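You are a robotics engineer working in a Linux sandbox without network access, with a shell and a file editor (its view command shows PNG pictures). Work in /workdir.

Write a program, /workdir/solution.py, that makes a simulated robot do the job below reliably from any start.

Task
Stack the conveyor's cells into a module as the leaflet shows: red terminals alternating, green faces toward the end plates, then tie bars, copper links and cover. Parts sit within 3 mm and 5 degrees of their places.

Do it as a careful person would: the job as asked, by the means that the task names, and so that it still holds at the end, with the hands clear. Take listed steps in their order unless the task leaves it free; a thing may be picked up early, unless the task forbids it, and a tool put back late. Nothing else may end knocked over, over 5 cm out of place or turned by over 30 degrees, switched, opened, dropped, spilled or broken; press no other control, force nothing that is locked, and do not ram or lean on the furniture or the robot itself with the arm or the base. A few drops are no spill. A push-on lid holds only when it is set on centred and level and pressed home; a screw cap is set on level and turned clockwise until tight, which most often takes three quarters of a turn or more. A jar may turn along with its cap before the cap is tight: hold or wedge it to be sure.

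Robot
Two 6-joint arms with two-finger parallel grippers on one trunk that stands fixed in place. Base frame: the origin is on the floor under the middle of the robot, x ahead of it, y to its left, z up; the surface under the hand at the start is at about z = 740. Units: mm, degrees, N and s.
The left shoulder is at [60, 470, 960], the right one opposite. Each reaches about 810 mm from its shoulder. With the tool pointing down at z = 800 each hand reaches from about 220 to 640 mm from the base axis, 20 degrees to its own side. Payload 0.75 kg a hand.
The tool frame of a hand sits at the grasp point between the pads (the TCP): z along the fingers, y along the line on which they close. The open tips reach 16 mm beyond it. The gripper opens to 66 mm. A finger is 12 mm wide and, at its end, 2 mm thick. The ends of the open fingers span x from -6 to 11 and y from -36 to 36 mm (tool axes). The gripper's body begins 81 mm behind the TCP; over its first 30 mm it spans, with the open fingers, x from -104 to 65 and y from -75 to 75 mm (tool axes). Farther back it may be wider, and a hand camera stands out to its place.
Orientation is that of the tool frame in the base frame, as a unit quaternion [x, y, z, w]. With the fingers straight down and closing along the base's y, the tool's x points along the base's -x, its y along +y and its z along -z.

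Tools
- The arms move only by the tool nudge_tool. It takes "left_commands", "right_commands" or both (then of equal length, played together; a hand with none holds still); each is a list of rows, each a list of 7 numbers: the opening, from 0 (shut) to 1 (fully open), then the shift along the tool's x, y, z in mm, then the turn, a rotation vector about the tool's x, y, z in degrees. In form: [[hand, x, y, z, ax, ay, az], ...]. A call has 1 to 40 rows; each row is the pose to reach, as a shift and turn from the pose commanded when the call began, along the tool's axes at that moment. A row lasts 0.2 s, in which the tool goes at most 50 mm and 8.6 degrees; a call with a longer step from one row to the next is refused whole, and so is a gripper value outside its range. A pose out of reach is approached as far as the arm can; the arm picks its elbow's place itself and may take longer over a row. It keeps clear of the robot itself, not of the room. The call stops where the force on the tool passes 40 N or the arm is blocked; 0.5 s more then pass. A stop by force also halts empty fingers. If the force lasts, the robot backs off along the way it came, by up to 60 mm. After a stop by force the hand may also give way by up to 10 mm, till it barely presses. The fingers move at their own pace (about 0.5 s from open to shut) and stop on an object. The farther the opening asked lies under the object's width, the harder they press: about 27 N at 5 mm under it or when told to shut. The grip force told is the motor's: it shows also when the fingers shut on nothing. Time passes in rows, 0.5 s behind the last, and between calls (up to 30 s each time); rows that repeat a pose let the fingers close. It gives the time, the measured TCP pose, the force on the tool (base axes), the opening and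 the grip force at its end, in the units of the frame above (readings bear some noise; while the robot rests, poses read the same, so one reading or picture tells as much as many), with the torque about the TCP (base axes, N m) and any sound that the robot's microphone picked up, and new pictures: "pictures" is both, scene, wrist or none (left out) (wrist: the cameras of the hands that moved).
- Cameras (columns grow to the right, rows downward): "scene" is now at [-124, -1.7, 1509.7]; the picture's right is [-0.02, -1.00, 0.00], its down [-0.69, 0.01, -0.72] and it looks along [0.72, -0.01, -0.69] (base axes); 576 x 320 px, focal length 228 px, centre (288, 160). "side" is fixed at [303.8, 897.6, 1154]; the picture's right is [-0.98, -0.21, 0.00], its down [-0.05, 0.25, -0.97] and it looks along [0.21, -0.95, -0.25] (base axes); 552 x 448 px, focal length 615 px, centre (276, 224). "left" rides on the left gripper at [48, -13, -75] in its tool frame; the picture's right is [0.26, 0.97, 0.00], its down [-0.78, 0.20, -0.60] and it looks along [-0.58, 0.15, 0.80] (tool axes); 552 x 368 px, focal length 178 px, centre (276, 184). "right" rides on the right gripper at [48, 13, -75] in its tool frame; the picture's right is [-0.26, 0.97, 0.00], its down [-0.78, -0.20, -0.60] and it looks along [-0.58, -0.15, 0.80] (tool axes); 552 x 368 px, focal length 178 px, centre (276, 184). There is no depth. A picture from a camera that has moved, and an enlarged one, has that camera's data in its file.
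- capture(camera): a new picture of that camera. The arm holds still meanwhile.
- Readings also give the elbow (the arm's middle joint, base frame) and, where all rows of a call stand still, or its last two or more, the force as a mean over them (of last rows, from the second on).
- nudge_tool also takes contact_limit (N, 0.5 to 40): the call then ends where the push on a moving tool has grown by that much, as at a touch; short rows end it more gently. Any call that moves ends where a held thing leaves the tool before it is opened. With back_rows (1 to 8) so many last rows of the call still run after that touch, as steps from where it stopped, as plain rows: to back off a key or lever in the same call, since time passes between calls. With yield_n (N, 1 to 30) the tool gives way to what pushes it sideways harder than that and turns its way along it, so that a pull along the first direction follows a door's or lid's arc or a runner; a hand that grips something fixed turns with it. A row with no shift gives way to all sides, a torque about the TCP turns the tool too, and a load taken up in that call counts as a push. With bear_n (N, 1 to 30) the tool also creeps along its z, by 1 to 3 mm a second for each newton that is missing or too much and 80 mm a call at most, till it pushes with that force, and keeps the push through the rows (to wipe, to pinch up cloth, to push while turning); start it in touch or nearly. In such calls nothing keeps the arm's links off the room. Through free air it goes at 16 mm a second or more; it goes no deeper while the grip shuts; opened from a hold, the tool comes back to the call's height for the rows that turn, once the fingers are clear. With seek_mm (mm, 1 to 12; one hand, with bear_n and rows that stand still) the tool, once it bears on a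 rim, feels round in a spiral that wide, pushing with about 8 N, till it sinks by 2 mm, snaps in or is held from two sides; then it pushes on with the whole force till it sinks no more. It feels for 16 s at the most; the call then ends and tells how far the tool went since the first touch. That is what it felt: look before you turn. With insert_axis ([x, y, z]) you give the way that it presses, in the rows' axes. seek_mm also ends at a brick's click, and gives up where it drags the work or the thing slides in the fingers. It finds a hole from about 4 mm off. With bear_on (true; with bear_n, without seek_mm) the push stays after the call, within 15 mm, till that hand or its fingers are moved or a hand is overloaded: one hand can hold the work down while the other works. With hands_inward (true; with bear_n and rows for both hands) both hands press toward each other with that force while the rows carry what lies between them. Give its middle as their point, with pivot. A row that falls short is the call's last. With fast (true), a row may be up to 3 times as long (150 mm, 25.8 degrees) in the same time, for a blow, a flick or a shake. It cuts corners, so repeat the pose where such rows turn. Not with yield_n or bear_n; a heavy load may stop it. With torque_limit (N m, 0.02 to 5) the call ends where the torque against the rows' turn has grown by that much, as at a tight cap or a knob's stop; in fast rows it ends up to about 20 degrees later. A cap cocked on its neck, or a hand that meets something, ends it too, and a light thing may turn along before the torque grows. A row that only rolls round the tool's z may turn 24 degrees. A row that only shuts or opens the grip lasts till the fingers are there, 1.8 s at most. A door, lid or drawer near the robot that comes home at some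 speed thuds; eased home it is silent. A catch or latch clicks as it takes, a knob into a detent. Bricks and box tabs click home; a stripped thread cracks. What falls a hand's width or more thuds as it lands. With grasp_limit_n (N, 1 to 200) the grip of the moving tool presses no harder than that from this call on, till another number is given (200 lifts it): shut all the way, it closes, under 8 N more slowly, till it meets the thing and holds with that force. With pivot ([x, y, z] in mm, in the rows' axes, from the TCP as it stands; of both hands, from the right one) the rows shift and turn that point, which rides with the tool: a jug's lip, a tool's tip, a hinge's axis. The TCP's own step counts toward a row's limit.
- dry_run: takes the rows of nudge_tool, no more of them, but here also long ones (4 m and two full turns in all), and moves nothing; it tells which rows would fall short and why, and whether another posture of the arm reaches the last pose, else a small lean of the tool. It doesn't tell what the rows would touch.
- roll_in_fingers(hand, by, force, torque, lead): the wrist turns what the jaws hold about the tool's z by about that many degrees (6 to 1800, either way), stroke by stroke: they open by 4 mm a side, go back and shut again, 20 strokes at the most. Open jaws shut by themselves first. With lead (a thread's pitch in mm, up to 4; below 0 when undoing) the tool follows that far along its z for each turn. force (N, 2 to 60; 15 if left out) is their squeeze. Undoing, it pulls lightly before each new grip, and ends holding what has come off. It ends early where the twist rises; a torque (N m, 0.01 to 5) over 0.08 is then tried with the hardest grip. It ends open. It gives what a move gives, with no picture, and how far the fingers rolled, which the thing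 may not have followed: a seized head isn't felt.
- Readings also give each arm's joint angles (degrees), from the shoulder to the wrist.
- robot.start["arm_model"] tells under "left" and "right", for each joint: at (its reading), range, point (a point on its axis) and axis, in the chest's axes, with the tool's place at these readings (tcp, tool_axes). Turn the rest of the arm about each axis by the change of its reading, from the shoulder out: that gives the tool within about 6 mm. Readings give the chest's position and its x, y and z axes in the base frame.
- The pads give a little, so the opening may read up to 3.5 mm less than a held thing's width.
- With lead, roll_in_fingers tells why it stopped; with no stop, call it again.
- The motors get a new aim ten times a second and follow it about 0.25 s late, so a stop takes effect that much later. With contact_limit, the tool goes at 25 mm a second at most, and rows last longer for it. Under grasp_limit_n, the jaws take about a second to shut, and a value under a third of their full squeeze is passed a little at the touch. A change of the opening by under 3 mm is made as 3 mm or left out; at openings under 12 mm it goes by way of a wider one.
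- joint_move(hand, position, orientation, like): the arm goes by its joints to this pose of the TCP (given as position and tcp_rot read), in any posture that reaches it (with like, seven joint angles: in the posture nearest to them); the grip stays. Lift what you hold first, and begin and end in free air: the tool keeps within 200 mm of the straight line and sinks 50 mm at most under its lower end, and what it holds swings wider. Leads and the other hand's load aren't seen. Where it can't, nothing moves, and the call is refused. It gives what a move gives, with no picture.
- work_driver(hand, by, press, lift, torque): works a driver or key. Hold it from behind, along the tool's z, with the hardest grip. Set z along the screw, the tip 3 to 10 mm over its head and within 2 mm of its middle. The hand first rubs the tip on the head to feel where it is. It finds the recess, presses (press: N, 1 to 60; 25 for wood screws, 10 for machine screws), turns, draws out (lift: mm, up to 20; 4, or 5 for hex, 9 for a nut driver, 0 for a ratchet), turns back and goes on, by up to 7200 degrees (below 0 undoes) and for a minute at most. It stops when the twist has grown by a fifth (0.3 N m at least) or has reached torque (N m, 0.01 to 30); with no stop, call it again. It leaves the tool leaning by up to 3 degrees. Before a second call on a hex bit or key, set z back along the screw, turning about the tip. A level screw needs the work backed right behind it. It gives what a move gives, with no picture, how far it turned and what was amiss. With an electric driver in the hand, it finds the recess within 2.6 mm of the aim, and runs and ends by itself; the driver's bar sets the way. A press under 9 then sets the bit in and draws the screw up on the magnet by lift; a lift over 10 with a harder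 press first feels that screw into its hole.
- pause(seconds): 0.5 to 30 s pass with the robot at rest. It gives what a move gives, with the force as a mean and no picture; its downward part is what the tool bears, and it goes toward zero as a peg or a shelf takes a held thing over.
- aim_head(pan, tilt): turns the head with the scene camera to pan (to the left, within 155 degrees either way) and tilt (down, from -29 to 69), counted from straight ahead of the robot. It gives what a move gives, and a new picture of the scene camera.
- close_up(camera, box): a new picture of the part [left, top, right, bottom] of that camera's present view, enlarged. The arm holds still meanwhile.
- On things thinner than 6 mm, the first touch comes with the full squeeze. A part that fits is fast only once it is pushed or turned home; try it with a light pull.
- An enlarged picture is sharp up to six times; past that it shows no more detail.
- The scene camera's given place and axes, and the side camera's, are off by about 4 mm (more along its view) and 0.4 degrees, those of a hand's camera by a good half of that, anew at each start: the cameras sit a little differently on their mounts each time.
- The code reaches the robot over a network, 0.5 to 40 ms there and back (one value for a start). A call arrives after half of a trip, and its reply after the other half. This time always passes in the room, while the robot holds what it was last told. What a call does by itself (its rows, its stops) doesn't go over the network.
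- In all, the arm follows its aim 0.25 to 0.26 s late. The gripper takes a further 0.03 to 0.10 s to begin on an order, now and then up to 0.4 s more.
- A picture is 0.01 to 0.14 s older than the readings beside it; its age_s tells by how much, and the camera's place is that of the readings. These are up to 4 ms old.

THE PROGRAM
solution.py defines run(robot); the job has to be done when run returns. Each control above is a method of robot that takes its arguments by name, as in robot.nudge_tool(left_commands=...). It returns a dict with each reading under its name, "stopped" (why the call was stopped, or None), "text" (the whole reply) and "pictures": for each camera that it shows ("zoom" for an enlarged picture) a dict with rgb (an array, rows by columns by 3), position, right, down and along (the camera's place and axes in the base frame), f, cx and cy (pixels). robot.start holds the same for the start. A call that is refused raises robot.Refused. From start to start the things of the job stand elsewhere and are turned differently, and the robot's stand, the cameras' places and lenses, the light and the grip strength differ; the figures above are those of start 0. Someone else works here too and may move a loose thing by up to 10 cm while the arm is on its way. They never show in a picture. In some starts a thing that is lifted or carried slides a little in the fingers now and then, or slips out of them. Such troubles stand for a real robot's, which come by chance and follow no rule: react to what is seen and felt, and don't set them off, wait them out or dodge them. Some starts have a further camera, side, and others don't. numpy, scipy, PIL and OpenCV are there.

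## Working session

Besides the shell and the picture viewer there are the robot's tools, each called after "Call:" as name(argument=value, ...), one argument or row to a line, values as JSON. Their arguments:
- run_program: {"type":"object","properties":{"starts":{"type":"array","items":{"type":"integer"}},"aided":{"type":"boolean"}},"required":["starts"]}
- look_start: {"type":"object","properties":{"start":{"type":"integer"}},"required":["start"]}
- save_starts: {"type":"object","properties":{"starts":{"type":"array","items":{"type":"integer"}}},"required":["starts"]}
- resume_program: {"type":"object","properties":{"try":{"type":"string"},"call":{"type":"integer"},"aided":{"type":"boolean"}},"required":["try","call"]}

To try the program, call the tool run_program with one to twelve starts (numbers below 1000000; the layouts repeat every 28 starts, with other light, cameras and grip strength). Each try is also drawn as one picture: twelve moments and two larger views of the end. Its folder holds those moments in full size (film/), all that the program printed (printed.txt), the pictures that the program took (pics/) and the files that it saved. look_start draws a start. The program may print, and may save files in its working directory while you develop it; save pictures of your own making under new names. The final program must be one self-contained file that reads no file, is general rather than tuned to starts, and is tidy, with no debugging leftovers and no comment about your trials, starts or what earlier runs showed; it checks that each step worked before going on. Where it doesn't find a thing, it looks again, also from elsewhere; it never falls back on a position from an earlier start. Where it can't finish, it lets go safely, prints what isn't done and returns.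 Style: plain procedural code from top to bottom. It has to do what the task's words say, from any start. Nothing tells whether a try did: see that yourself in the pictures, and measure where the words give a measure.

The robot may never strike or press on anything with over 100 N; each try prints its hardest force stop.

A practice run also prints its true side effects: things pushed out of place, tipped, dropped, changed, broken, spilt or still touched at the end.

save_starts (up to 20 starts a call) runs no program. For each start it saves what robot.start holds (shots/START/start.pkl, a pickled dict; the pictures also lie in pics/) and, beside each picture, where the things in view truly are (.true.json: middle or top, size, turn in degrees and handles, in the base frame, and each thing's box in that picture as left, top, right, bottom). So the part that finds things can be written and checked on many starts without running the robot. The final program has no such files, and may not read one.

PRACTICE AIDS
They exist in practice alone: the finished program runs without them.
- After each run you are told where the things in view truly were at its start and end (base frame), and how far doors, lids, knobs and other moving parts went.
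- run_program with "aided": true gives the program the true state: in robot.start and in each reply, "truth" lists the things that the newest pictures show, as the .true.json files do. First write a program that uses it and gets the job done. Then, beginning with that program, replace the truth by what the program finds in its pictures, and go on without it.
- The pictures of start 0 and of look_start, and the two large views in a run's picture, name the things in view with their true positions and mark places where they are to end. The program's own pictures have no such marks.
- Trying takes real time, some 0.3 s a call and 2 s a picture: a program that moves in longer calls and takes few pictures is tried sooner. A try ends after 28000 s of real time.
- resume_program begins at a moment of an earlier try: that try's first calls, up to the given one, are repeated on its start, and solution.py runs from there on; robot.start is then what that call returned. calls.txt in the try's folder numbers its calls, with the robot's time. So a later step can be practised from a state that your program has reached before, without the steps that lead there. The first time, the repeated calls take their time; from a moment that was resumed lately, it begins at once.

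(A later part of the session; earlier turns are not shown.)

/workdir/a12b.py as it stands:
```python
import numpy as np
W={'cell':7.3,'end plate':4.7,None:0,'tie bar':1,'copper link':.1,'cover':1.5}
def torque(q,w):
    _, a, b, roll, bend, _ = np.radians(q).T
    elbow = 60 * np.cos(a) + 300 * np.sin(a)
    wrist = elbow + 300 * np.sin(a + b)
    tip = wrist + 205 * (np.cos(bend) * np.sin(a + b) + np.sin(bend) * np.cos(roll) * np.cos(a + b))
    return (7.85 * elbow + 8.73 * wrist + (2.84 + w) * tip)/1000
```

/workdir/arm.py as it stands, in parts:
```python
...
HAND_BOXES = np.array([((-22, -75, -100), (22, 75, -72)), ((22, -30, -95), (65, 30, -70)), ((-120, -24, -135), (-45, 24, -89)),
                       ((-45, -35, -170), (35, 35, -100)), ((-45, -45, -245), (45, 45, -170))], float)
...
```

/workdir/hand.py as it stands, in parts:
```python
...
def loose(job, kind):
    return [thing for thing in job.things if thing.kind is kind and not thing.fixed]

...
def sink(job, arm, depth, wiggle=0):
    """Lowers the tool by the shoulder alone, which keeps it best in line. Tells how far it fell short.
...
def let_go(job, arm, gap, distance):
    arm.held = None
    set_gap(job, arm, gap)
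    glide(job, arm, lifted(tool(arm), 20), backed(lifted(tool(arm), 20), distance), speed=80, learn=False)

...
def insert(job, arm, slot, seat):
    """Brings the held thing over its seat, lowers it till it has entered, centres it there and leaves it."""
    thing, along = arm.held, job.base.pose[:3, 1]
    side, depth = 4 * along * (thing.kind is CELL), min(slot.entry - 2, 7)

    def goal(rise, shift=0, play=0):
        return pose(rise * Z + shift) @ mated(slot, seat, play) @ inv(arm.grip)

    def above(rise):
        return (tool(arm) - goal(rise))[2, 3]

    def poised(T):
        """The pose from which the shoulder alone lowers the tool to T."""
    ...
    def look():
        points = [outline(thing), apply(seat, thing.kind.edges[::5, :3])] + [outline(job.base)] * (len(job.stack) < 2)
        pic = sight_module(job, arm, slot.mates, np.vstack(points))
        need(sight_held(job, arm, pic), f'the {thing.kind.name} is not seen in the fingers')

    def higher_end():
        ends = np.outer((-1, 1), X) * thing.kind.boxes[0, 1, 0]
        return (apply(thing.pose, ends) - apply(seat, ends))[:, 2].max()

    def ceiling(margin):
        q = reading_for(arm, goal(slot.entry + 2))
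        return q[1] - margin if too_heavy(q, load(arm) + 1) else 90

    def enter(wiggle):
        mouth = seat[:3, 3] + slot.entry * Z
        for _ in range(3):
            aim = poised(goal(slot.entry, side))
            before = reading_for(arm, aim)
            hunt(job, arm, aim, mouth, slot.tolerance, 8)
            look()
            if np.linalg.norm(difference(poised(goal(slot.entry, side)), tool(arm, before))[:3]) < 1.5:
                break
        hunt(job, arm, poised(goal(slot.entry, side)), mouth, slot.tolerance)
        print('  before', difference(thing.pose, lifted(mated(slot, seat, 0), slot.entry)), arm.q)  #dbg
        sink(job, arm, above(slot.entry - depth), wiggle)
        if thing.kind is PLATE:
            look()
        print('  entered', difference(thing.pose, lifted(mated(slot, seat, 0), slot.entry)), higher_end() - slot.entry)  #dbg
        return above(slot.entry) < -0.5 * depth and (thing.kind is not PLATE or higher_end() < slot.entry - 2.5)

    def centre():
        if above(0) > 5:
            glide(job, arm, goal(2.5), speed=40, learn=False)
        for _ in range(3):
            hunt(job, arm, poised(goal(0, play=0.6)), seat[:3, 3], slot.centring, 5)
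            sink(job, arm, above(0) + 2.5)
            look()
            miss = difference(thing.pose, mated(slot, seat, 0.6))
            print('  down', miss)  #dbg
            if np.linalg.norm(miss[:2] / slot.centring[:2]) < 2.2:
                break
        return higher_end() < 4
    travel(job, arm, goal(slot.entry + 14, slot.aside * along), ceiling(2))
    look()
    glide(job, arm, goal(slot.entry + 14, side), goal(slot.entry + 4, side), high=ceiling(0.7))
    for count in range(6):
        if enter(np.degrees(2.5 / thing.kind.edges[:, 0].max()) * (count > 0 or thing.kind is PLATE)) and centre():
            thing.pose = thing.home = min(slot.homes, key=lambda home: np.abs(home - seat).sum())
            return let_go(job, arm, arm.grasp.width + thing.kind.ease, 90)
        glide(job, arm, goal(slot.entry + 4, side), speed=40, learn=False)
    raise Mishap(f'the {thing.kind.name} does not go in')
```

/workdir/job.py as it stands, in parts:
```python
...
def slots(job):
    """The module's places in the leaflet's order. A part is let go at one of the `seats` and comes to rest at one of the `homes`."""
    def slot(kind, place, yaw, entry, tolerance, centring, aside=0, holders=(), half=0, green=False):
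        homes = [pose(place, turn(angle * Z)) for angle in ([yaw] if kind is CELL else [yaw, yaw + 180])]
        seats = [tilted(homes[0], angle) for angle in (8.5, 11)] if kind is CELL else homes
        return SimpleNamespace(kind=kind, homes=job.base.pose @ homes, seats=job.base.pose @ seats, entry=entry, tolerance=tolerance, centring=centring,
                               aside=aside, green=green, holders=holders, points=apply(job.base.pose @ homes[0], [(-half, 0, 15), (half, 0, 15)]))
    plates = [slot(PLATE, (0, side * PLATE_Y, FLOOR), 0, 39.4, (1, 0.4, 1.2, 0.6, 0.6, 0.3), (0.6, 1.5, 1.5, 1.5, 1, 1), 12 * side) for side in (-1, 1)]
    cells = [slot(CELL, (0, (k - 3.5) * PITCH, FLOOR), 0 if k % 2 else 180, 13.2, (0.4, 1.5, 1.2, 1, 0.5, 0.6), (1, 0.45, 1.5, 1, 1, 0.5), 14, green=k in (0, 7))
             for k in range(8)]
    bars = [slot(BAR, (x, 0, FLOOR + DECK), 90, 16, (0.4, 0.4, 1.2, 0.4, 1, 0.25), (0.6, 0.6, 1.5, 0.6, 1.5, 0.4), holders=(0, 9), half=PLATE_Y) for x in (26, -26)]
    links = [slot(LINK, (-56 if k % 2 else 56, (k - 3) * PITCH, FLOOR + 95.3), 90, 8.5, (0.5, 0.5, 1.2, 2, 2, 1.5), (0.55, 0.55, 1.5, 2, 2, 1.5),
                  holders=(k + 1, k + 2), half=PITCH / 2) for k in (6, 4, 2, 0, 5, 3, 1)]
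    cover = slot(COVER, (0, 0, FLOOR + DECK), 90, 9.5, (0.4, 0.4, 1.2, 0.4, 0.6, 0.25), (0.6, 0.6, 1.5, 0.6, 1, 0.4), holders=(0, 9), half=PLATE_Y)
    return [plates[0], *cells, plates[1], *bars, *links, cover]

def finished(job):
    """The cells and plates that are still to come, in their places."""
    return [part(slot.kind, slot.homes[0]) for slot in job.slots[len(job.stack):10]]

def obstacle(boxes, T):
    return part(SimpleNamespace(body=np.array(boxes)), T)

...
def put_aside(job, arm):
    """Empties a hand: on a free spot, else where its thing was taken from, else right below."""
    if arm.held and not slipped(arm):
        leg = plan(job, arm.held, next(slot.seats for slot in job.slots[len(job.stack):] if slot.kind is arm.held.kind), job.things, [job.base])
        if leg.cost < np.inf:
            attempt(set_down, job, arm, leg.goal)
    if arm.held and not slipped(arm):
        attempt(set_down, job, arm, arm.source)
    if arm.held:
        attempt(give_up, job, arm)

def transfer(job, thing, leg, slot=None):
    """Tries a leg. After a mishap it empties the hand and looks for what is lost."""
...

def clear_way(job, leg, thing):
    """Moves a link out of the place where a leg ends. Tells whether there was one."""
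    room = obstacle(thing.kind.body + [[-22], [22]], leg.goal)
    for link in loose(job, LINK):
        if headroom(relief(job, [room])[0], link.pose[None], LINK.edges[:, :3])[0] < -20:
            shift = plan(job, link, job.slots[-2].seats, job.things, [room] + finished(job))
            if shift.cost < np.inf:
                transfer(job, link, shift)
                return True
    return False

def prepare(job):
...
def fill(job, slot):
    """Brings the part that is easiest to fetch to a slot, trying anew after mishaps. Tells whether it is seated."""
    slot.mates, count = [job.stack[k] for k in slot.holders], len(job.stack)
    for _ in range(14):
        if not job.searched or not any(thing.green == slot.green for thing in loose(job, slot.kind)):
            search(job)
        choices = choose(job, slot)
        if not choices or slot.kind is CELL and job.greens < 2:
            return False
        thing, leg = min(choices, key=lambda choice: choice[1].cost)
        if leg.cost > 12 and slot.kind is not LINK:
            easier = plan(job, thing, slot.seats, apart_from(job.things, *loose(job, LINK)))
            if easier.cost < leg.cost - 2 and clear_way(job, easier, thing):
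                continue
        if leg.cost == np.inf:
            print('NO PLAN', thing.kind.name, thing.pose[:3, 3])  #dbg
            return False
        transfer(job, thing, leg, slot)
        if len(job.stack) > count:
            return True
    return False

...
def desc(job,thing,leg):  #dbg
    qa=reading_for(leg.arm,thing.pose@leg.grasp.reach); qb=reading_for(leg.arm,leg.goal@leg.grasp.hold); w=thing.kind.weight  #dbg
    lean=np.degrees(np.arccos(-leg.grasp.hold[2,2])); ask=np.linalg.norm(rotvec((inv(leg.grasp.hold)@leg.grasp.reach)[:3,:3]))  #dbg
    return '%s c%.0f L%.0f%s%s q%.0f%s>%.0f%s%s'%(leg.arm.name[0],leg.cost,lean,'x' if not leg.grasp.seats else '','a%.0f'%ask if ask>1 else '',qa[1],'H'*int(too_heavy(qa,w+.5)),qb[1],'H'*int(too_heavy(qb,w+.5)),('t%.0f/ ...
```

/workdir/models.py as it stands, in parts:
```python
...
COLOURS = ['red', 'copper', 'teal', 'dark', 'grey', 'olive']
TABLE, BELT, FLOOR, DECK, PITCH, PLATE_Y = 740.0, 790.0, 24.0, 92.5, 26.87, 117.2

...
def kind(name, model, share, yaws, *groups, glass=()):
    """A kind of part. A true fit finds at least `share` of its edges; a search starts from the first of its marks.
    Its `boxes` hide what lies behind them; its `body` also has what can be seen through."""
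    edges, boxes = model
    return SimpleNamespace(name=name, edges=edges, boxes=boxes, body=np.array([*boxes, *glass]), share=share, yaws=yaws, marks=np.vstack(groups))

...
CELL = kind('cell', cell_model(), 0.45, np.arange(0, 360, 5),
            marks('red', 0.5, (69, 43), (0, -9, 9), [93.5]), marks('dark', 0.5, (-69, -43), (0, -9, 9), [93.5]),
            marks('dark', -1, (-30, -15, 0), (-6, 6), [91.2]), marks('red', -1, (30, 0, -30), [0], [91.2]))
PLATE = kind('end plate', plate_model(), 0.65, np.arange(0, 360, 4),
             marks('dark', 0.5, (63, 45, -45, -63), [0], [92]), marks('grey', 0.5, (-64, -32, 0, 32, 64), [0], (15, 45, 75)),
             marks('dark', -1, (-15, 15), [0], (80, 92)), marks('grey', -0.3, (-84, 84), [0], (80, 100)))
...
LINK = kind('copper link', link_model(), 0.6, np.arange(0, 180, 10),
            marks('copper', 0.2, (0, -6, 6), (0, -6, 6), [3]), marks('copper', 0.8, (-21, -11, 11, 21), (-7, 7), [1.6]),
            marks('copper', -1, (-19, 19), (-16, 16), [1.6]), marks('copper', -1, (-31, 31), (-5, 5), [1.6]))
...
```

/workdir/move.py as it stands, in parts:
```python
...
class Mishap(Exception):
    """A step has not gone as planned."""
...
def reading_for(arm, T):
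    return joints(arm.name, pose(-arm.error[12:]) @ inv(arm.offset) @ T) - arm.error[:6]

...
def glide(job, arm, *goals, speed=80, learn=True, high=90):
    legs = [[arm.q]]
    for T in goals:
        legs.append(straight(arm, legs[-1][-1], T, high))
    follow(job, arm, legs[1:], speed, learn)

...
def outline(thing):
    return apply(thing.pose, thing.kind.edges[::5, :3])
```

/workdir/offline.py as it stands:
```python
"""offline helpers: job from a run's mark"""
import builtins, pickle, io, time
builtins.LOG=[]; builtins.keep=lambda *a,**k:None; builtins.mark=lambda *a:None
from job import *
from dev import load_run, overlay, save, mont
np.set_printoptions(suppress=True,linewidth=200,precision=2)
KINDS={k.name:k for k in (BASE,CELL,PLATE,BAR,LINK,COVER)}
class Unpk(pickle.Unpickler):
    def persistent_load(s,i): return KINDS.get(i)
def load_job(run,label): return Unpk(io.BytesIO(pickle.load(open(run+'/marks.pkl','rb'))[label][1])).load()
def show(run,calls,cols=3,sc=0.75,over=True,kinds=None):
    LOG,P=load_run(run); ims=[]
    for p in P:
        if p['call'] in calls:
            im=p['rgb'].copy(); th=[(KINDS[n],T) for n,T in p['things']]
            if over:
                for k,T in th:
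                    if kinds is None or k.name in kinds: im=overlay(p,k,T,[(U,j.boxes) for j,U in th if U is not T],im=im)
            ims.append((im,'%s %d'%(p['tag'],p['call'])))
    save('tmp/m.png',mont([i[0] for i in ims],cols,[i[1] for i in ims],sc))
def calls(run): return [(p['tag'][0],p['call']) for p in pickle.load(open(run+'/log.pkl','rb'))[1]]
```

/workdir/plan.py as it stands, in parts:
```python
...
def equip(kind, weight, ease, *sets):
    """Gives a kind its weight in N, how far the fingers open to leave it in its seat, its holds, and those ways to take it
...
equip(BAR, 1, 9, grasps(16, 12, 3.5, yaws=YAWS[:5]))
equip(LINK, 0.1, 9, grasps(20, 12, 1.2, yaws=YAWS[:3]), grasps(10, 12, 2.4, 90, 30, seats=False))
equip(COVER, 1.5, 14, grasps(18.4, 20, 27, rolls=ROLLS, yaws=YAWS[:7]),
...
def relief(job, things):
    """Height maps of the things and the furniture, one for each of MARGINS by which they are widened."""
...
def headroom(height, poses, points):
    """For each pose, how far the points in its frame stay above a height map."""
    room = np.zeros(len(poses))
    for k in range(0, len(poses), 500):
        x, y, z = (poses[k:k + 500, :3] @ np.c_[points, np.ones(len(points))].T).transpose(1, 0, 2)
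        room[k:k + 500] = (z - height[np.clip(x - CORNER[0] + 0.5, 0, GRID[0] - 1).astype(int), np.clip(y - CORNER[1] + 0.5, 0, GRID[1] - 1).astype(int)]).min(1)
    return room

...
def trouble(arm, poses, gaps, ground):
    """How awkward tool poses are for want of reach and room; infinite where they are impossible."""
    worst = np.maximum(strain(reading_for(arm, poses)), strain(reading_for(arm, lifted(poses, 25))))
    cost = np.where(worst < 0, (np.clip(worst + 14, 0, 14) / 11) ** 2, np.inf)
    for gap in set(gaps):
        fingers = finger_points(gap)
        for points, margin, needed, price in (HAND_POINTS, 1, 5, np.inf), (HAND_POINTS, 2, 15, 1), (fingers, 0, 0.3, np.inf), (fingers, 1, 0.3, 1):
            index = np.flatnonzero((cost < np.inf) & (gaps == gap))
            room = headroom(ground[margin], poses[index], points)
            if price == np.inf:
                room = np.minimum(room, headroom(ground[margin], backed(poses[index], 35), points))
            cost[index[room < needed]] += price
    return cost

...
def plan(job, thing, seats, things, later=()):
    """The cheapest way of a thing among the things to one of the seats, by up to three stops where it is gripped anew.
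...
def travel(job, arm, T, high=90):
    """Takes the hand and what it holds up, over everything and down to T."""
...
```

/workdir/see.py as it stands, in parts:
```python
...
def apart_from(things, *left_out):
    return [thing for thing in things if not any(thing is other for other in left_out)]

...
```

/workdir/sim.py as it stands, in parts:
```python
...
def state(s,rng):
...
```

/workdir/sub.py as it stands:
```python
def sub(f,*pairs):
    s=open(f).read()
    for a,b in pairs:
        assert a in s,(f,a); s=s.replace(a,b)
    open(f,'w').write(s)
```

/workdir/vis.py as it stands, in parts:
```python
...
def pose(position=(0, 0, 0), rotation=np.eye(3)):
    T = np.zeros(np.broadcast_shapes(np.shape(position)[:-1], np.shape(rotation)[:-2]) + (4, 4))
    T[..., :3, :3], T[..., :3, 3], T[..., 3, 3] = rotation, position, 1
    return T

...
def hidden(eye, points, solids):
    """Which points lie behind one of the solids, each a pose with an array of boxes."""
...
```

```bash
cd /workdir && cat > a21.py <<'E'
from sim import *
job=state('12',np.random.default_rng(12))
for t in job.things: print(t.kind.name, t.pose[:3,3].round(), round(np.degrees(np.arctan2(t.pose[1,0],t.pose[0,0]))))
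print(job.base.pose[:3,3], job.table)
cell=min(loose(job,CELL),key=lambda t:np.linalg.norm(t.pose[:2,3]-(599,18)))
for name,things in (('all',job.things),('no cells',apart_from(job.things,*apart_from(loose(job,CELL),cell))),('only',[job.base,cell])):
    leg=plan(job,cell,job.slots[2].seats,things)
    print(name,leg.cost, leg.cost<np.inf and J.desc(job,cell,leg))
E
python3 a21.py; cat a14.py
```

```text
base [ 507. -289.  740.] 0
cell [457. 185. 790.] 90
cell [599.  19. 790.] 90
cell [527.  18. 790.] 90
cell [600. 185. 790.] 90
cell [456.  18. 790.] 90
cell [385. 184. 790.] 90
cell [529. 185. 790.] 90
cell [384.  18. 790.] 90
end plate [ 672. -151.  740.] 75
end plate [ 665. -399.  740.] 108
cover [ 747. -653.  740.] 99
tie bar [ 442. -625.  740.] 89
tie bar [ 562. -592.  740.] 101
copper link [ 357. -831.  740.] 123
copper link [ 490. -609.  740.] 49
copper link [ 326. -723.  740.] 114
copper link [ 355. -265.  740.] 63
copper link [ 381. -432.  740.] 118
copper link [ 375. -507.  740.] 114
copper link [ 355. -637.  740.] -3
[ 506.7  -288.65  740.  ] [[-193.   -567.25]
 [ 230.    220.28]]
all inf False
no cells inf False
only 26.986197456983575 l c27 L45a14 q57H>63H(-173,92,0)
from sim import *
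job=state('12',np.random.default_rng(12))
with contextlib.redirect_stdout(io.StringIO()): J.go_on(job)
thing=[t for t in loose(job,CELL) if not t.green][0]
ground=relief(job,apart_from(job.things,thing))
for arm in job.arms:
    ways=CELL.grasps
    reaches = thing.pose @ np.array([way.reach for way in ways])
    costs = trouble(arm, reaches, np.array([way.gap for way in ways]), ground)
    q=reading_for(arm,reaches)
    for w,c,qq in sorted(zip(ways,costs,q),key=lambda x:x[2][1])[:400]:
        if c<np.inf: print(arm.name,'L%.0f'%np.degrees(np.arccos(-w.hold[2,2])),w.yaw,'%.1f %.1f'%(w.cost,c),qq.round())
    stops=spots(job,thing,ground)
    r=rate(arm,stops,CELL.holds,np.array([h.gap for h in CELL.holds]),ground,7.8)
    for i,j in zip(*np.nonzero((r[0]<np.inf)&(r[1]>57))):
        if np.degrees(np.arccos(-CELL.holds[j].hold[2,2]))>50 and stops[i,2,3]>780: print('   ',stops[i,:3,3].round(),j,r[:,i,j].round(1))
```

```bash
cd /workdir && cat > a21.py <<'E'
from sim import *
job=state('12',np.random.default_rng(12))
cell=min(loose(job,CELL),key=lambda t:np.linalg.norm(t.pose[:2,3]-(599,18)))
others=apart_from(loose(job,CELL),cell); links=loose(job,LINK); plates=loose(job,PLATE)
st=finished(job)
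for name,things in (('no links',apart_from(job.things,*links)),('no links, cells',apart_from(job.things,*links,*others)),('no plates, cells',apart_from(job.things,*plates,*others)),
   ('no plates, links, cells',apart_from(job.things,*links,*plates,*others)),
   ('no plates, links, cells + stack7',apart_from(job.things,*links,*plates,*others)+st[:7]),
   ('no plates, links, cells + stack4',apart_from(job.things,*links,*plates,*others)+st[:4]),
   ('no plates, links',apart_from(job.things,*links,*plates)),
   ):
    leg=plan(job,cell,job.slots[7].seats,things)
    print(name,leg.cost, leg.cost<np.inf and J.desc(job,cell,leg))
E
python3 a21.py; tail -30 tmp/sim12.txt | cut -c1-150
```

```text
no links inf False
no links, cells 26.986197456983575 l c27 L45a14 q57H>63H(-173,92,0)
no plates, cells inf False
no plates, links, cells 26.986197456983575 l c27 L45a14 q57H>63H(-173,92,0)
no plates, links, cells + stack7 30.653289839389792 l c31 L45a22 q53H>63H(-173,92,0)
no plates, links, cells + stack4 26.986197456983575 l c27 L45a14 q57H>63H(-173,92,0)
no plates, links inf False
  hunt 0 [ 0.4   0.61  1.6  -0.05 -0.24  0.11]
  sink 5.4 2.4
  set [-2.39 -0.38 -0.    0.09  0.55 -0.11]
PLAN r c16 L52a11 q47H>58H(-131,-478,0) cell [526.99  18.28 790.  ]
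  travel right 43.0 [[34.0, 89.0, 66.0], [24.0, 78.0, 88.0], [38.0, 68.0, 42.0], [40.0, 71.0, 39.0]] 
  hunt 1 [ 1.39 -0.28 -0.79  0.35  0.07 -0.07]
  hunt 4 [ 1.03 -0.12  0.15  0.58  0.31  0.47]
  gap 26.5 0 [-0.02  1.18  0.04  0.58  0.55  0.07]
  travel right 17.0 [[47.0, 60.0, 41.0], [47.0, 33.0, 64.0], [47.0, 49.0, 123.0], [55.0, 56.0, 113.0]] 
  hunt 1 [0.27 0.16 1.01 0.13 0.01 0.34]
  sink 6.0 3.1
  set [-1.44  1.56 -0.    0.21  0.22 -0.34]
PLAN r c4 L8 q23>47Ht11/58 cell [ 373.95 -764.8   740.  ]
  travel right 44.0 [[55.0, 51.0, 118.0], [54.0, 50.0, 121.0], [16.0, 100.0, 60.0], [18.0, 102.0, 56.0]] 
  hunt 0 [-1.35 -0.26 -0.53  0.1   0.29  0.1 ]
  hunt 1 [ 0.38 -0.38 -0.54  0.02 -0.35 -0.13]
  gap 26.5 0 [ 0.2  -0.18  0.57  0.33 -0.02  0.18]
  travel right 25.0 [[20.0, 103.0, 53.0], [11.0, 88.0, 78.0], [41.0, 38.0, 109.0], [43.0, 58.0, 89.0]] 
  hunt 2 [ 0.16  0.27  0.25 -0.09  0.43 -0.16]
  hunt 0 [ 0.16  0.27  0.26 -0.09  0.43 -0.16]
  before [ 0.33  4.04  1.72  0.21 -0.63  0.16] [31.14 45.42 56.63 -4.74 90.12 32.96]
  sink 8.8 8.4
  entered [-2.58  2.31 -6.49 -0.31  0.25  0.15] -6.165368639626944
  hunt 4 [ 0.77  0.48 -0.52  0.2  -0.26 -0.24]
  sink 4.9 2.5
  down [-0.76 -0.47 -0.   -0.23  0.31  0.24]
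NO PLAN cell [599.35  18.83 790.  ]
build: no cell could be put in its place
Not done, as these parts are missing: cell, cell, end plate, tie bar, tie bar, copper link, copper link, copper link, copper link, copper link, copper
  travel right 97.0 [[49.0, 32.0, 112.0], [49.0, 32.0, 112.0], [-11.0, 98.0, 93.0], [-11.0, 98.0, 93.0]] 
```

```bash
cd /workdir && python3 -c "
from offline import *
print(calls('runs/029_start13')[40:110])
"; cat dev.py | head -70
```

```text
[('l', 152), ('l', 154), ('r', 161), ('r', 167), ('r', 170), ('r', 180), ('r', 194), ('r', 205), ('r', 212), ('r', 219), ('r', 222), ('l', 225), ('l', 230), ('s', 237), ('s', 238), ('s', 239), ('l', 241), ('l', 243), ('l', 245), ('l', 247), ('r', 252), ('r', 254), ('r', 256), ('r', 258), ('l', 261), ('l', 263), ('l', 265), ('l', 267), ('r', 270), ('r', 272), ('r', 274), ('r', 276), ('l', 279), ('l', 281), ('r', 284), ('r', 286), ('l', 289), ('l', 292), ('l', 294), ('r', 297), ('r', 300), ('r', 303), ('l', 306), ('l', 313), ('l', 316), ('l', 326), ('l', 339), ('l', 342), ('l', 346), ('l', 351), ('s', 358), ('s', 359), ('s', 360), ('l', 362), ('l', 364), ('l', 366), ('l', 368), ('r', 373), ('r', 375), ('r', 377), ('r', 379), ('l', 382), ('l', 384), ('l', 386), ('l', 388), ('r', 391), ('r', 393), ('r', 395), ('r', 397), ('l', 400)]
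from vis import *
from util import load, save, mont
import pickle, glob
from scipy.optimize import least_squares
np.set_printoptions(suppress=True,linewidth=200,precision=2)
def overlay(pic,model,T,others=(),sc=1,im=None,vis=visible_edges):
    idx,uv,n,J=vis(pic,model.edges,T,[(T,model.boxes),*others])
    if im is None: im=cv2.resize(pic['rgb'],None,fx=sc,fy=sc,interpolation=cv2.INTER_CUBIC)
    if len(idx)==0: return im
    h,pl=peaks(edge_strength(pic,uv,n,model.edges[idx,15:18],5))
    ok=((h>0)&(abs(pl)<1.2)).any(1)
    for p,o in zip(uv,ok):
        cv2.circle(im,tuple(((p+0.5)*sc*16-8).astype(int)),18,(255,255,0) if o else (255,0,255),-1,cv2.LINE_AA,4)
    return im
def refine(build,par,views,fixed=(),iters=4,psig=3.0,widths=(3,2,1.3,1.0)):
    """views: list of [pics,T,guess,cov]; refines the model dimensions and the poses together"""
    par=dict(par); free=[k for k in par if k not in fixed]; p0=dict(par)
    for it in range(iters):
        width=widths[min(it,len(widths)-1)]
        e,b=build(**par); D=[]
        for k in free:
            q=dict(par); q[k]+=1e-3; e2=build(**q)[0]
            if e2.shape!=e.shape: q[k]-=2e-3; D.append((e[:,:3]-build(**q)[0][:,:3])/1e-3)
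            else: D.append((e2[:,:3]-e[:,:3])/1e-3)
        D=np.array(D); n=len(free); N=n+6*len(views); H=np.zeros((N,N)); g=np.zeros(N); rs=[]
        H[:n,:n]+=np.eye(n)/psig**2; g[:n]+=np.array([p0[k]-par[k] for k in free])/psig**2
        for i,v in enumerate(views):
            pics,T,guess,cov=v; sl=slice(n+6*i,n+6*i+6); pr=np.linalg.inv(cov); H[sl,sl]+=pr; g[sl]+=pr@difference(guess,T)
            for pic in pics:
                idx,uv,nr,J=visible_edges(pic,e,T,[(T,b)])
                if not len(idx): continue
                h,pl=peaks(edge_strength(pic,uv,nr,e[idx,15:18],12)); m=h**2*np.exp(-.5*(pl/width)**2); j=m.argmax(1); r=np.arange(len(j))
                w=m[r,j]*e[idx,18]*2; A=np.zeros((len(j),N)); A[:,sl]=J; A[:,:n]=np.einsum('nc,knc->nk',J[:,:3]@T[:3,:3],D[:,idx])
                H+=(A.T*w)@A; g+=(A.T*w)@pl[r,j]; rs.append(pl[r,j][w>0.1])
        x=np.linalg.solve(H,g)
        for k,d in zip(free,x): par[k]+=d
        for i,v in enumerate(views): v[1]=moved(v[1],x[n+6*i:][:6])
    sd=np.sqrt(np.diag(np.linalg.inv(H)))[:n]
    print(' '.join('%s=%.2f(%.2f)'%(k,par[k],s) for k,s in zip(free,sd)),'rms %.2f'%np.sqrt(np.mean(np.concatenate(rs)**2)))
    return par
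def camcov(pic,T,s=5,a=2.5):
    A=lever(T[:3,3]-pic['pose'][:3,3]); return A@spread(s,a)@A.T
def darkmask(pic):
    g=pic['smooth'].max(2)<62
    g=cv2.morphologyEx(g.astype(np.uint8),cv2.MORPH_OPEN,np.ones((9,9)))
    n,l=cv2.connectedComponents(g); keep=set(l[-1])-{0}
    return cv2.dilate(np.isin(l,list(keep)).astype(np.uint8),np.ones((7,7)))>0
def groups(L,tag):
    G=[]
    for l in L:
        if l[0]!=tag: continue
        p=as_picture(l[3])
        if p['f']<179: G.append([p])
        else: G[-1].append(p)
    return G
def load_run(run):
    LOG,PICS=pickle.load(open(run+'/log.pkl','rb'))
    for p in PICS:
        p['rgb']=cv2.imdecode(p['png'],1); p['smooth']=cv2.GaussianBlur(p['rgb'].astype(np.float32),(0,0),0.8)
        if p['maskpng'] is not None: p['mask']=cv2.imdecode(p['maskpng'],0)>0
    return LOG,PICS
```

```bash
cd /workdir && python3 -c "
from offline import *
show('runs/029_start13',(237,241,243,261,263,358),2,1.0,over=False)
"
```

```text
(no output)
```

View /workdir/tmp/m.png

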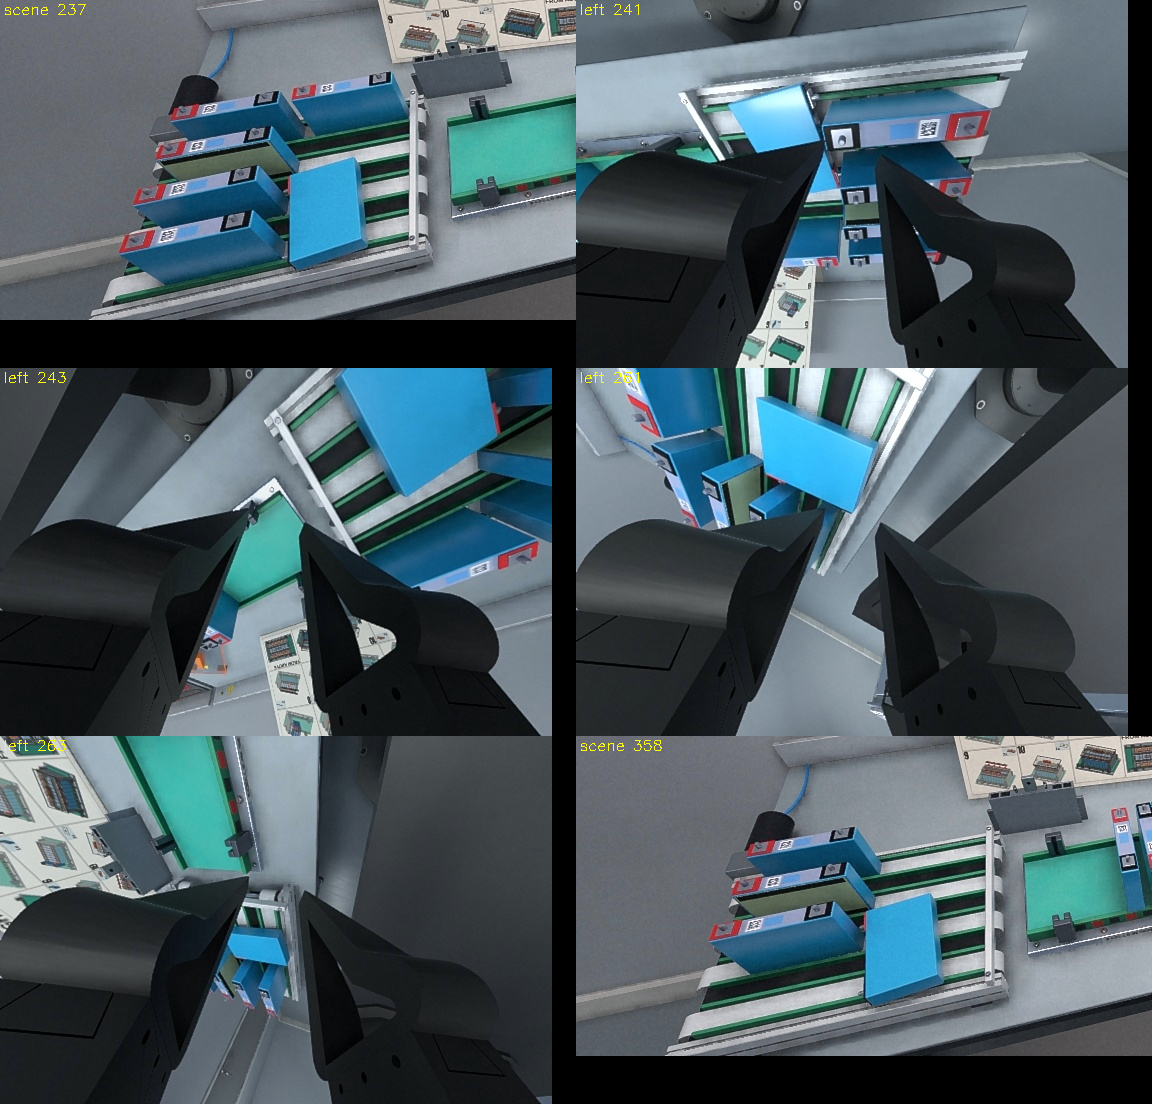

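```bash
cd /workdir
python3 - <<'E'
from sub import sub
sub('job.py',
("    def slot(kind, place, yaw, entry, tolerance,","    def slot(kind, place, yaw, entries, tolerance,"),
("seats=job.base.pose @ seats, entry=entry, tolerance","seats=job.base.pose @ seats, entries=entries, tolerance"),
("FLOOR), 0, 39.4, (1,","FLOOR), 0, [POSTS], (1,"),
("0 if k % 2 else 180, 13.2, (0.4, 1.5, 1.2, 1, 0.5, 0.6), (1, 0.45, 1.5, 1, 1, 0.5), 14, green=k in (0, 7))\n             for k in range(8)]",
 "0 if k % 2 else 180, [POSTS, RAILS] if k == 7 else [RAILS], (0.4, 1.5, 1.2, 1, 0.5, 0.6),\n                  (1, 0.45, 1.5, 1, 1, 0.5), 14, green=k in (0, 7)) for k in range(8)]"),
("90, 16, (0.4","90, [16], (0.4"),("90, 8.5, (0.5","90, [8.5], (0.5"),("90, 9.5, (0.4","90, [9.5], (0.4"),
('''A part is let go at one of the `seats` and comes to rest at one of the `homes`."""''','''A part meets its guides at the heights of the `entries`,
    is let go at one of the `seats` and comes to rest at one of the `homes`."""'''),
('''def clear_way(job, leg, thing):
    """Moves a link out of the place where a leg ends. Tells whether there was one."""
    room = obstacle(thing.kind.body + [[-22], [22]], leg.goal)
    for link in loose(job, LINK):
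        if headroom(relief(job, [room])[0], link.pose[None], LINK.edges[:, :3])[0] < -20:
            shift = plan(job, link, job.slots[-2].seats, job.things, [room] + finished(job))
            if shift.cost < np.inf:
                transfer(job, link, shift)
                return True
    return False
''','''def clear_way(job, thing, slot, cost):
    """Moves one of the loose things aside that bar an easier way of a thing to its slot. Tells whether there was one."""
    movable = apart_from(loose(job, LINK) + loose(job, CELL) * (cost == np.inf), thing)
    easier = plan(job, thing, slot.seats, apart_from(job.things, *movable))
    if easier.cost < cost - 2:
        rooms = [obstacle(thing.kind.body + [[-22], [22]], easier.goal), obstacle(HAND_BOXES + [[-20], [20]], thing.pose @ easier.grasp.reach)]
        for other in movable:
            if (hidden(other.pose[:3, 3] + 900 * Z, outline(other), [(room.pose, room.kind.body) for room in rooms[:1 + (other.kind is CELL)]])).any():
                shift = plan(job, other, next_seats(job, other), job.things, rooms + finished(job)[:1 if other.kind is CELL else 10])
                if shift.cost < np.inf:
                    transfer(job, other, shift)
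                    return True
    return False
'''),
('''        if leg.cost > 12 and slot.kind is not LINK:
            easier = plan(job, thing, slot.seats, apart_from(job.things, *loose(job, LINK)))
            if easier.cost < leg.cost - 2 and clear_way(job, easier, thing):
                continue
''','''        if leg.cost > 12 and slot.kind is not LINK and clear_way(job, thing, slot, leg.cost):
            continue
'''),
("next(slot.seats for slot in job.slots[len(job.stack):] if slot.kind is arm.held.kind), job.things","next_seats(job, arm.held), job.things"),
('''def obstacle(''','''def next_seats(job, thing):
    return next(slot.seats for slot in job.slots[len(job.stack):] if slot.kind is thing.kind and slot.green == thing.green)

def obstacle('''),
)
sub('models.py',("TABLE, BELT, FLOOR, DECK, PITCH, PLATE_Y = 740.0, 790.0, 24.0, 92.5, 26.87, 117.2","TABLE, BELT, FLOOR, RAILS, POSTS, DECK, PITCH, PLATE_Y = 740.0, 790.0, 24.0, 13.2, 39.4, 92.5, 26.87, 117.2"))
sub('plan.py',("equip(LINK, 0.1, 9,","equip(LINK, 0.1, 7,"),
("(fingers, 0, 0.3, np.inf), (fingers, 1, 0.3, 1):","(fingers, 0, -1.5, np.inf), (fingers, 0, 0.3, 4), (fingers, 1, 0.3, 1):"))
sub('hand.py',
("    side, depth = 4 * along * (thing.kind is CELL), min(slot.entry - 2, 7)\n","    side, top = 4 * along * (thing.kind is CELL), slot.entries[0]\n"),
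('''    def ceiling(margin):
        q = reading_for(arm, goal(slot.entry + 2))''','''    def ceiling(entry, margin):
        q = reading_for(arm, goal(entry + 2))'''),
('''    def enter(wiggle):
        mouth = seat[:3, 3] + slot.entry * Z
''','''    def enter(entry, again):
        mouth, depth = seat[:3, 3] + entry * Z, min(entry - 2, 7)
        glide(job, arm, goal(entry + 4, side), speed=50, learn=not again, high=ceiling(entry, 0.7))
'''),
("        sink(job, arm, above(slot.entry - depth), wiggle)","        sink(job, arm, above(entry - depth), np.degrees(2.5 / thing.kind.edges[:, 0].max()) * (again or thing.kind is PLATE))"),
("        return higher_end() < 4\n","        return higher_end() < 5.5\n"),
('''    travel(job, arm, goal(slot.entry + 14, slot.aside * along), ceiling(2))
    look()
    glide(job, arm, goal(slot.entry + 14, side), goal(slot.entry + 4, side), high=ceiling(0.7))
    for count in range(6):
        if enter(np.degrees(2.5 / thing.kind.edges[:, 0].max()) * (count > 0 or thing.kind is PLATE)) and centre():
            thing.pose = thing.home = min(slot.homes, key=lambda home: np.abs(home - seat).sum())
            return let_go(job, arm, arm.grasp.width + thing.kind.ease, 90)
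        glide(job, arm, goal(slot.entry + 4, side), speed=40, learn=False)
    raise Mishap(f'the {thing.kind.name} does not go in')
''','''    travel(job, arm, goal(top + 14, slot.aside * along), ceiling(top, 2))
    look()
    if slot.aside:
        glide(job, arm, goal(top + 14, side), high=ceiling(top, 0.7))
    for entry in slot.entries:
        if not any(enter(entry, count > 0) and (entry > slot.entries[-1] or centre()) for count in range(6)):
            glide(job, arm, goal(top + 4, side), speed=40, learn=False)
            raise Mishap(f'the {thing.kind.name} does not go in')
    thing.pose = thing.home = min(slot.homes, key=lambda home: np.abs(home - seat).sum())
    let_go(job, arm, arm.grasp.width + thing.kind.ease, 90)
'''))
s=open('hand.py').read().replace('slot.entry','entry'); open('hand.py','w').write(s)
E
grep -n "entry" hand.py | cut -c1-170; grep -n "def hidden" -A12 vis.py | head -5; tail -5 tmp/sim2.txt | cut -c1-200; grep -n "NO PLAN" tmp/sim*.txt | cut -c1-150; tail -12 tmp/sim20.txt | cut -c1-200
```

```text
202:    def ceiling(entry, margin):
203:        q = reading_for(arm, goal(entry + 2))
206:    def enter(entry, again):
207:        mouth, depth = seat[:3, 3] + entry * Z, min(entry - 2, 7)
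208:        glide(job, arm, goal(entry + 4, side), speed=50, learn=not again, high=ceiling(entry, 0.7))
210:            aim = poised(goal(entry, side))
214:            if np.linalg.norm(difference(poised(goal(entry, side)), tool(arm, before))[:3]) < 1.5:
216:        hunt(job, arm, poised(goal(entry, side)), mouth, slot.tolerance)
217:        print('  before', difference(thing.pose, lifted(mated(slot, seat, 0), entry)), arm.q)  #dbg
218:        sink(job, arm, above(entry - depth), np.degrees(2.5 / thing.kind.edges[:, 0].max()) * (again or thing.kind is PLATE))
221:        print('  entered', difference(thing.pose, lifted(mated(slot, seat, 0), entry)), higher_end() - entry)  #dbg
222:        return above(entry) < -0.5 * depth and (thing.kind is not PLATE or higher_end() < entry - 2.5)
240:    for entry in slot.entries:
241:        if not any(enter(entry, count > 0) and (entry > slot.entries[-1] or centre()) for count in range(6)):
136:def hidden(eye, points, solids):
137-    """Which points lie behind one of the solids, each a pose with an array of boxes."""
138-    blocked = np.zeros(len(points), bool)
139-    for T, boxes in solids:
140-        start = apply(inv(T), eye)
  sink 5.0 2.5
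  down [-0.47 -0.41  0.   -0.59  1.39  0.21]
build: no copper link could be put in its place
Not done, as these parts are missing: copper link, cover
  travel right 95.0 [[4.0, 101.0, 73.0], [4.0, 101.0, 73.0], [-11.0, 98.0, 91.0], [-11.0, 98.0, 91.0]] 
tmp/sim12.txt:198:NO PLAN cell [599.35  18.83 790.  ]
  travel right 40.0 [[40.0, 60.0, 63.0], [40.0, 43.0, 80.0], [46.0, 32.0, 121.0], [51.0, 45.0, 107.0]] 
  hunt 5 [ 0.49  0.84  0.09 -0.07  0.4  -0.08]
  hunt 5 [ 0.48  0.76  0.11 -0.12  0.37 -0.21]
  before [ 0.05  3.62  1.86  0.25 -0.57  0.21] [ 34.65  52.51  43.81   7.72 107.8   36.93]
  sink 9.0 9.3
  entered [-2.85  1.68 -7.19 -0.35  0.34  0.21] -6.752243645050225
  hunt 2 [-0.65  0.38 -0.6  -0.02 -0.25 -0.26]
  sink 5.1 2.6
  down [ 0.66 -0.37 -0.   -0.02  0.31  0.26]
build: no cell could be put in its place
Not done, as these parts are missing: cell, cell, end plate, tie bar, tie bar, copper link, copper link, copper link, copper link, copper link, copper link, copper link, cover
  travel right 88.0 [[48.0, 32.0, 114.0], [48.0, 32.0, 114.0], [-10.0, 96.0, 94.0], [-10.0, 96.0, 94.0]] 
```

```bash
cd /workdir && export OMP_NUM_THREADS=1 OPENBLAS_NUM_THREADS=1; (python3 sim.py 12 12:1 12:2 4 > tmp/o1.txt &  python3 sim.py 7 13 22 11 > tmp/o2.txt; wait); cut -c1-500 tmp/o1.txt tmp/o2.txt
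```

```text
** 12 8s 5 legs 10 calls 202 <C:r c7 L23 q49H>54Ht11/46> EXC
** 12:1 9s 5 legs 10 calls 157 <C:r c6 L15 q43H>47Ht11/56> EXC
** 12:2 11s 5 legs 10 calls 211 <C:r c6 L15 q43H>47Ht11/55> EXC
** 4 1s 0 legs 0 calls 0 <C:r c6 L15 q43H>47Ht11/55> EXC
** 7 10s 9 legs 14 calls 285 <C:l c4 L8 q19>43Ht11/64> EXC
** 13 1s 0 legs 0 calls 0 <C:l c4 L8 q19>43Ht11/64> EXC
** 22 9s 7 legs 14 calls 277 <C:r c4 L8 q21>42Ht11/66> EXC
** 11 12s 4 legs 9 calls 134 P:r c26 L45x q46H>27(-177,-471,0) | <C:r c4 L8 q32>31t11/88> EXC
```

```bash
cd /workdir && tail -8 tmp/sim12.txt | cut -c1-200; tail -4 tmp/sim7.txt | cut -c1-200
```

```text
  File "/workdir/job.py", line 119, in fill
    if leg.cost > 12 and slot.kind is not LINK and clear_way(job, thing, slot, leg.cost):
                                                   ~~~~~~~~~^^^^^^^^^^^^^^^^^^^^^^^^^^^^
  File "/workdir/job.py", line 75, in clear_way
    movable = apart_from(loose(job, LINK) + loose(job, CELL) * (cost == np.inf), thing)
                                            ~~~~~~~~~~~~~~~~~^~~~~~~~~~~~~~~~~~
TypeError: can't multiply sequence by non-int of type 'numpy.bool'
EXC
    movable = apart_from(loose(job, LINK) + loose(job, CELL) * (cost == np.inf), thing)
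                                            ~~~~~~~~~~~~~~~~~^~~~~~~~~~~~~~~~~~
TypeError: can't multiply sequence by non-int of type 'numpy.bool'
EXC
```

```bash
cd /workdir && python3 - <<'E'
from sub import sub
sub('job.py',("loose(job, CELL) * (cost == np.inf), thing)","(loose(job, CELL) if cost == np.inf else []), thing)"))
E
export OMP_NUM_THREADS=1 OPENBLAS_NUM_THREADS=1; (python3 sim.py 12 12:1 12:2 4 > tmp/o1.txt &  python3 sim.py 7 13 22 11 > tmp/o2.txt; wait); cut -c1-500 tmp/o1.txt tmp/o2.txt
```

```text
** 12 18s 7 legs 18 calls 334 <C:l c15 L0a5 q41H>47H(-123,307,50)> NO PLAN cell [599.35  18.83 790.  ] | <C:l c15 L0a5 q41H>47H(-123,307,50)> Not done, as these parts are missing: cell, cell, 
** 12:1 19s 8 legs 21 calls 357 C:l c34 L60a11 q56H>64H(-173,62,0) | <C:r c9 L8a5 q47H>56Ht11/39> carry: as the cell lies in the fingers, its seat i | <C:r c9 L8a5 q47H>56Ht11/39> set_down: there is no free way for the hand | <C:r c9 L8a5 q47H>56Ht11/39> NO PLAN cell [ 514.96 -184.79  764.  ] | <C:r c9 L8a5 q47H>56Ht11/39> Not done, as these parts are missing: cell, end pl
** 12:2 25s 20 legs 34 calls 611 C:l c27 L45a14 q53H>61H(-173,92,0) | V:r c40 L45xa40 q65>32(-92,-418,0)
** 4 23s 20 legs 26 calls 504 K:r c28 L8 q45>40(87,-491,0) | P:l c42 L53xa10 q51H>42(-133,19,0)
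** 7 16s 20 legs 26 calls 476 P:l c32 L45a10 q48H>37
** 13 21s 20 legs 26 calls 503 P:r c28 L52xa10 q57H>63H(132,-521,0)
** 22 13s 20 legs 30 calls 603 
** 11 18s 20 legs 31 calls 551 P:r c26 L45x q46H>27(-177,-471,0)
```

```bash
cd /workdir && for f in 12 12:1 12:2; do grep -E "^PLAN|^NO|^[a-z_]+:" tmp/sim$f.txt | cut -c1-100 | head -26; echo; done
```

```text
PLAN r c10 L37x q35>10(-112,-418,0) end plate [ 665.08 -398.58  740.  ]
PLAN r c4 L8 q17>30 end plate [ 393.39 -703.04  740.  ]
PLAN r c17 L60a10 q56H>60(-11,-477,0) end plate [ 671.53 -150.75  740.  ]
PLAN r c6 L23 q39H>47Ht11/60 cell [384.19  17.93 790.  ]
PLAN r c11 L30 q46H>49H(7,33,24) cell [455.5   18.11 790.  ]
PLAN r c4 L8 q33>37t11/76 cell [ 510.75 -257.42  764.  ]
PLAN l c9 L8 q19>41H(-123,307,50) cell [385.08 184.25 790.  ]
PLAN r c6 L23 q39H>51Ht11/52 cell [383.28  20.62 790.  ]
PLAN l c10 L8 q29>42H(-122,357,50) cell [456.64 184.67 790.  ]
PLAN r c7 L23 q49H>54Ht11/46 cell [383.27  69.12 790.  ]
PLAN l c17 L37a5 q48H>52H(-122,423,50) cell [600.14 185.24 790.  ]
PLAN l c9 L8 q31>41H(-123,307,50) cell [384.92 134.93 790.  ]
PLAN r c6 L15 q43H>50Ht11/53 cell [385.24  17.42 790.  ]
PLAN r c19 L45a10 q51H>55H(-51,382,50) cell [526.99  18.28 790.  ]
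PLAN l c11 L8 q40H>48H(-122,332,50) cell [455.44  92.52 790.  ]
PLAN r c7 L15 q49H>53Ht11/45 cell [382.    46.49 790.  ]
PLAN r c9 L15x q25>31(-131,-478,0) copper link [ 355.47 -265.04  740.  ]
PLAN l c15 L0a5 q41H>47H(-123,307,50) cell [528.59 184.94 790.  ]
NO PLAN cell [599.35  18.83 790.  ]
build: no cell could be put in its place

PLAN r c10 L37x q36>10(-112,-418,0) end plate [ 665.08 -398.58  740.  ]
PLAN r c4 L8 q18>30 end plate [ 393.74 -704.09  740.  ]
PLAN r c17 L60a10 q57H>61H(-11,-477,0) end plate [ 671.53 -150.75  740.  ]
PLAN r c6 L23 q39H>47Ht11/58 cell [384.19  17.93 790.  ]
PLAN r c11 L30 q47H>50H(7,33,24) cell [455.5   18.11 790.  ]
PLAN r c5 L8a5 q31>37Ht11/74 cell [ 514.68 -255.82  764.  ]
PLAN l c9 L8 q18>40H(-123,307,50) cell [385.08 184.25 790.  ]
PLAN r c6 L23 q39H>51Ht11/50 cell [382.39  19.23 790.  ]
PLAN l c9 L8 q34>40H(-123,307,50) cell [456.64 184.67 790.  ]
PLAN r c6 L15 q43H>47Ht11/56 cell [383.43  17.91 790.  ]
PLAN l c16 L30a5 q47H>50H(-122,398,50) cell [600.14 185.24 790.  ]
PLAN l c9 L8 q34>40H(-123,307,50) cell [383.25 109.22 790.  ]
PLAN r c6 L15 q43H>50Ht11/51 cell [384.22  17.74 790.  ]
PLAN l c19 L30a5 q50H>55H(-122,382,50) cell [526.99  18.28 790.  ]
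PLAN l c10 L8 q28>40H(-123,307,50) cell [384.09  94.65 790.  ]
PLAN r c7 L15 q43H>54Ht11/43 cell [382.71  17.63 790.  ]
PLAN r c9 L15x q25>32(-131,-478,0) copper link [ 355.47 -265.04  740.  ]
PLAN l c34 L60a11 q56H>64H(-173,62,0) cell [599.35  18.83 790.  ]
PLAN r c4 L8 q20>40Ht11/70 cell [ 335.12 -225.2   740.  ]
PLAN l c13 L0a5 q40H>45H(-123,307,50) cell [528.59 184.94 790.  ]
PLAN r c9 L8a5 q47H>56Ht11/39 cell [381.45  22.19 790.  ]
carry: as the cell lies in the fingers, its seat is out of reach
set_down: there is no free way for the hand
NO PLAN cell [ 514.96 -184.79  764.  ]
build: no cell could be put in its place

PLAN r c10 L30x q38>10(-112,-418,0) end plate [ 665.08 -398.58  740.  ]
PLAN r c4 L8 q18>30 end plate [ 393.57 -705.19  740.  ]
PLAN r c17 L60a10 q57H>61H(-11,-477,0) end plate [ 671.53 -150.75  740.  ]
PLAN r c6 L23 q39H>47Ht11/57 cell [384.19  17.93 790.  ]
PLAN r c11 L30 q46H>50H(7,33,24) cell [455.5   18.11 790.  ]
PLAN r c5 L15 q32>43Ht11/64 cell [ 511.18 -258.63  764.  ]
PLAN l c9 L8 q18>40H(-123,307,50) cell [385.08 184.25 790.  ]
PLAN r c7 L23 q39H>52Ht11/48 cell [384.15  18.39 790.  ]
PLAN l c9 L8 q33>40H(-123,307,50) cell [456.64 184.67 790.  ]
PLAN r c6 L15 q43H>47Ht11/55 cell [383.8   19.42 790.  ]
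PLAN l c16 L37 q48H>52H(-50,473,50) cell [600.14 185.24 790.  ]
PLAN l c9 L8 q33>40H(-123,307,50) cell [455.29 187.16 790.  ]
PLAN r c6 L15 q43H>50Ht11/49 cell [382.48  19.65 790.  ]
PLAN l c18 L30a5 q49H>54H(-122,382,50) cell [526.99  18.28 790.  ]
PLAN l c10 L8 q28>40H(-123,307,50) cell [384.24  93.74 790.  ]
PLAN r c7 L15 q43H>54Ht11/42 cell [382.78  18.52 790.  ]
PLAN r c9 L15x q24>31(-131,-478,0) copper link [ 355.47 -265.04  740.  ]
PLAN l c27 L45a14 q53H>61H(-173,92,0) cell [599.35  18.83 790.  ]
PLAN r c4 L8 q22>39Ht11/69 cell [ 333.47 -194.73  740.  ]
PLAN l c13 L0 q43H>45H(-123,307,50) cell [528.59 184.94 790.  ]
PLAN r c9 L8a5 q46H>53Ht8/42 cell [382.79  20.04 790.  ]
PLAN r c4 L8 q41>37 end plate [ 495.22 -766.21  740.  ]
PLAN r c4 L8 q31>38 tie bar [ 441.75 -624.93  740.  ]
PLAN r c4 L8 q46>29 tie bar [ 562.43 -591.84  740.  ]
PLAN r c6 L8 q38>47 copper link [ 374.41 -765.33  740.  ]
PLAN r c12 L30x q19>48(-52,-237,0) copper link [ 381.23 -432.08  740.  ]
```

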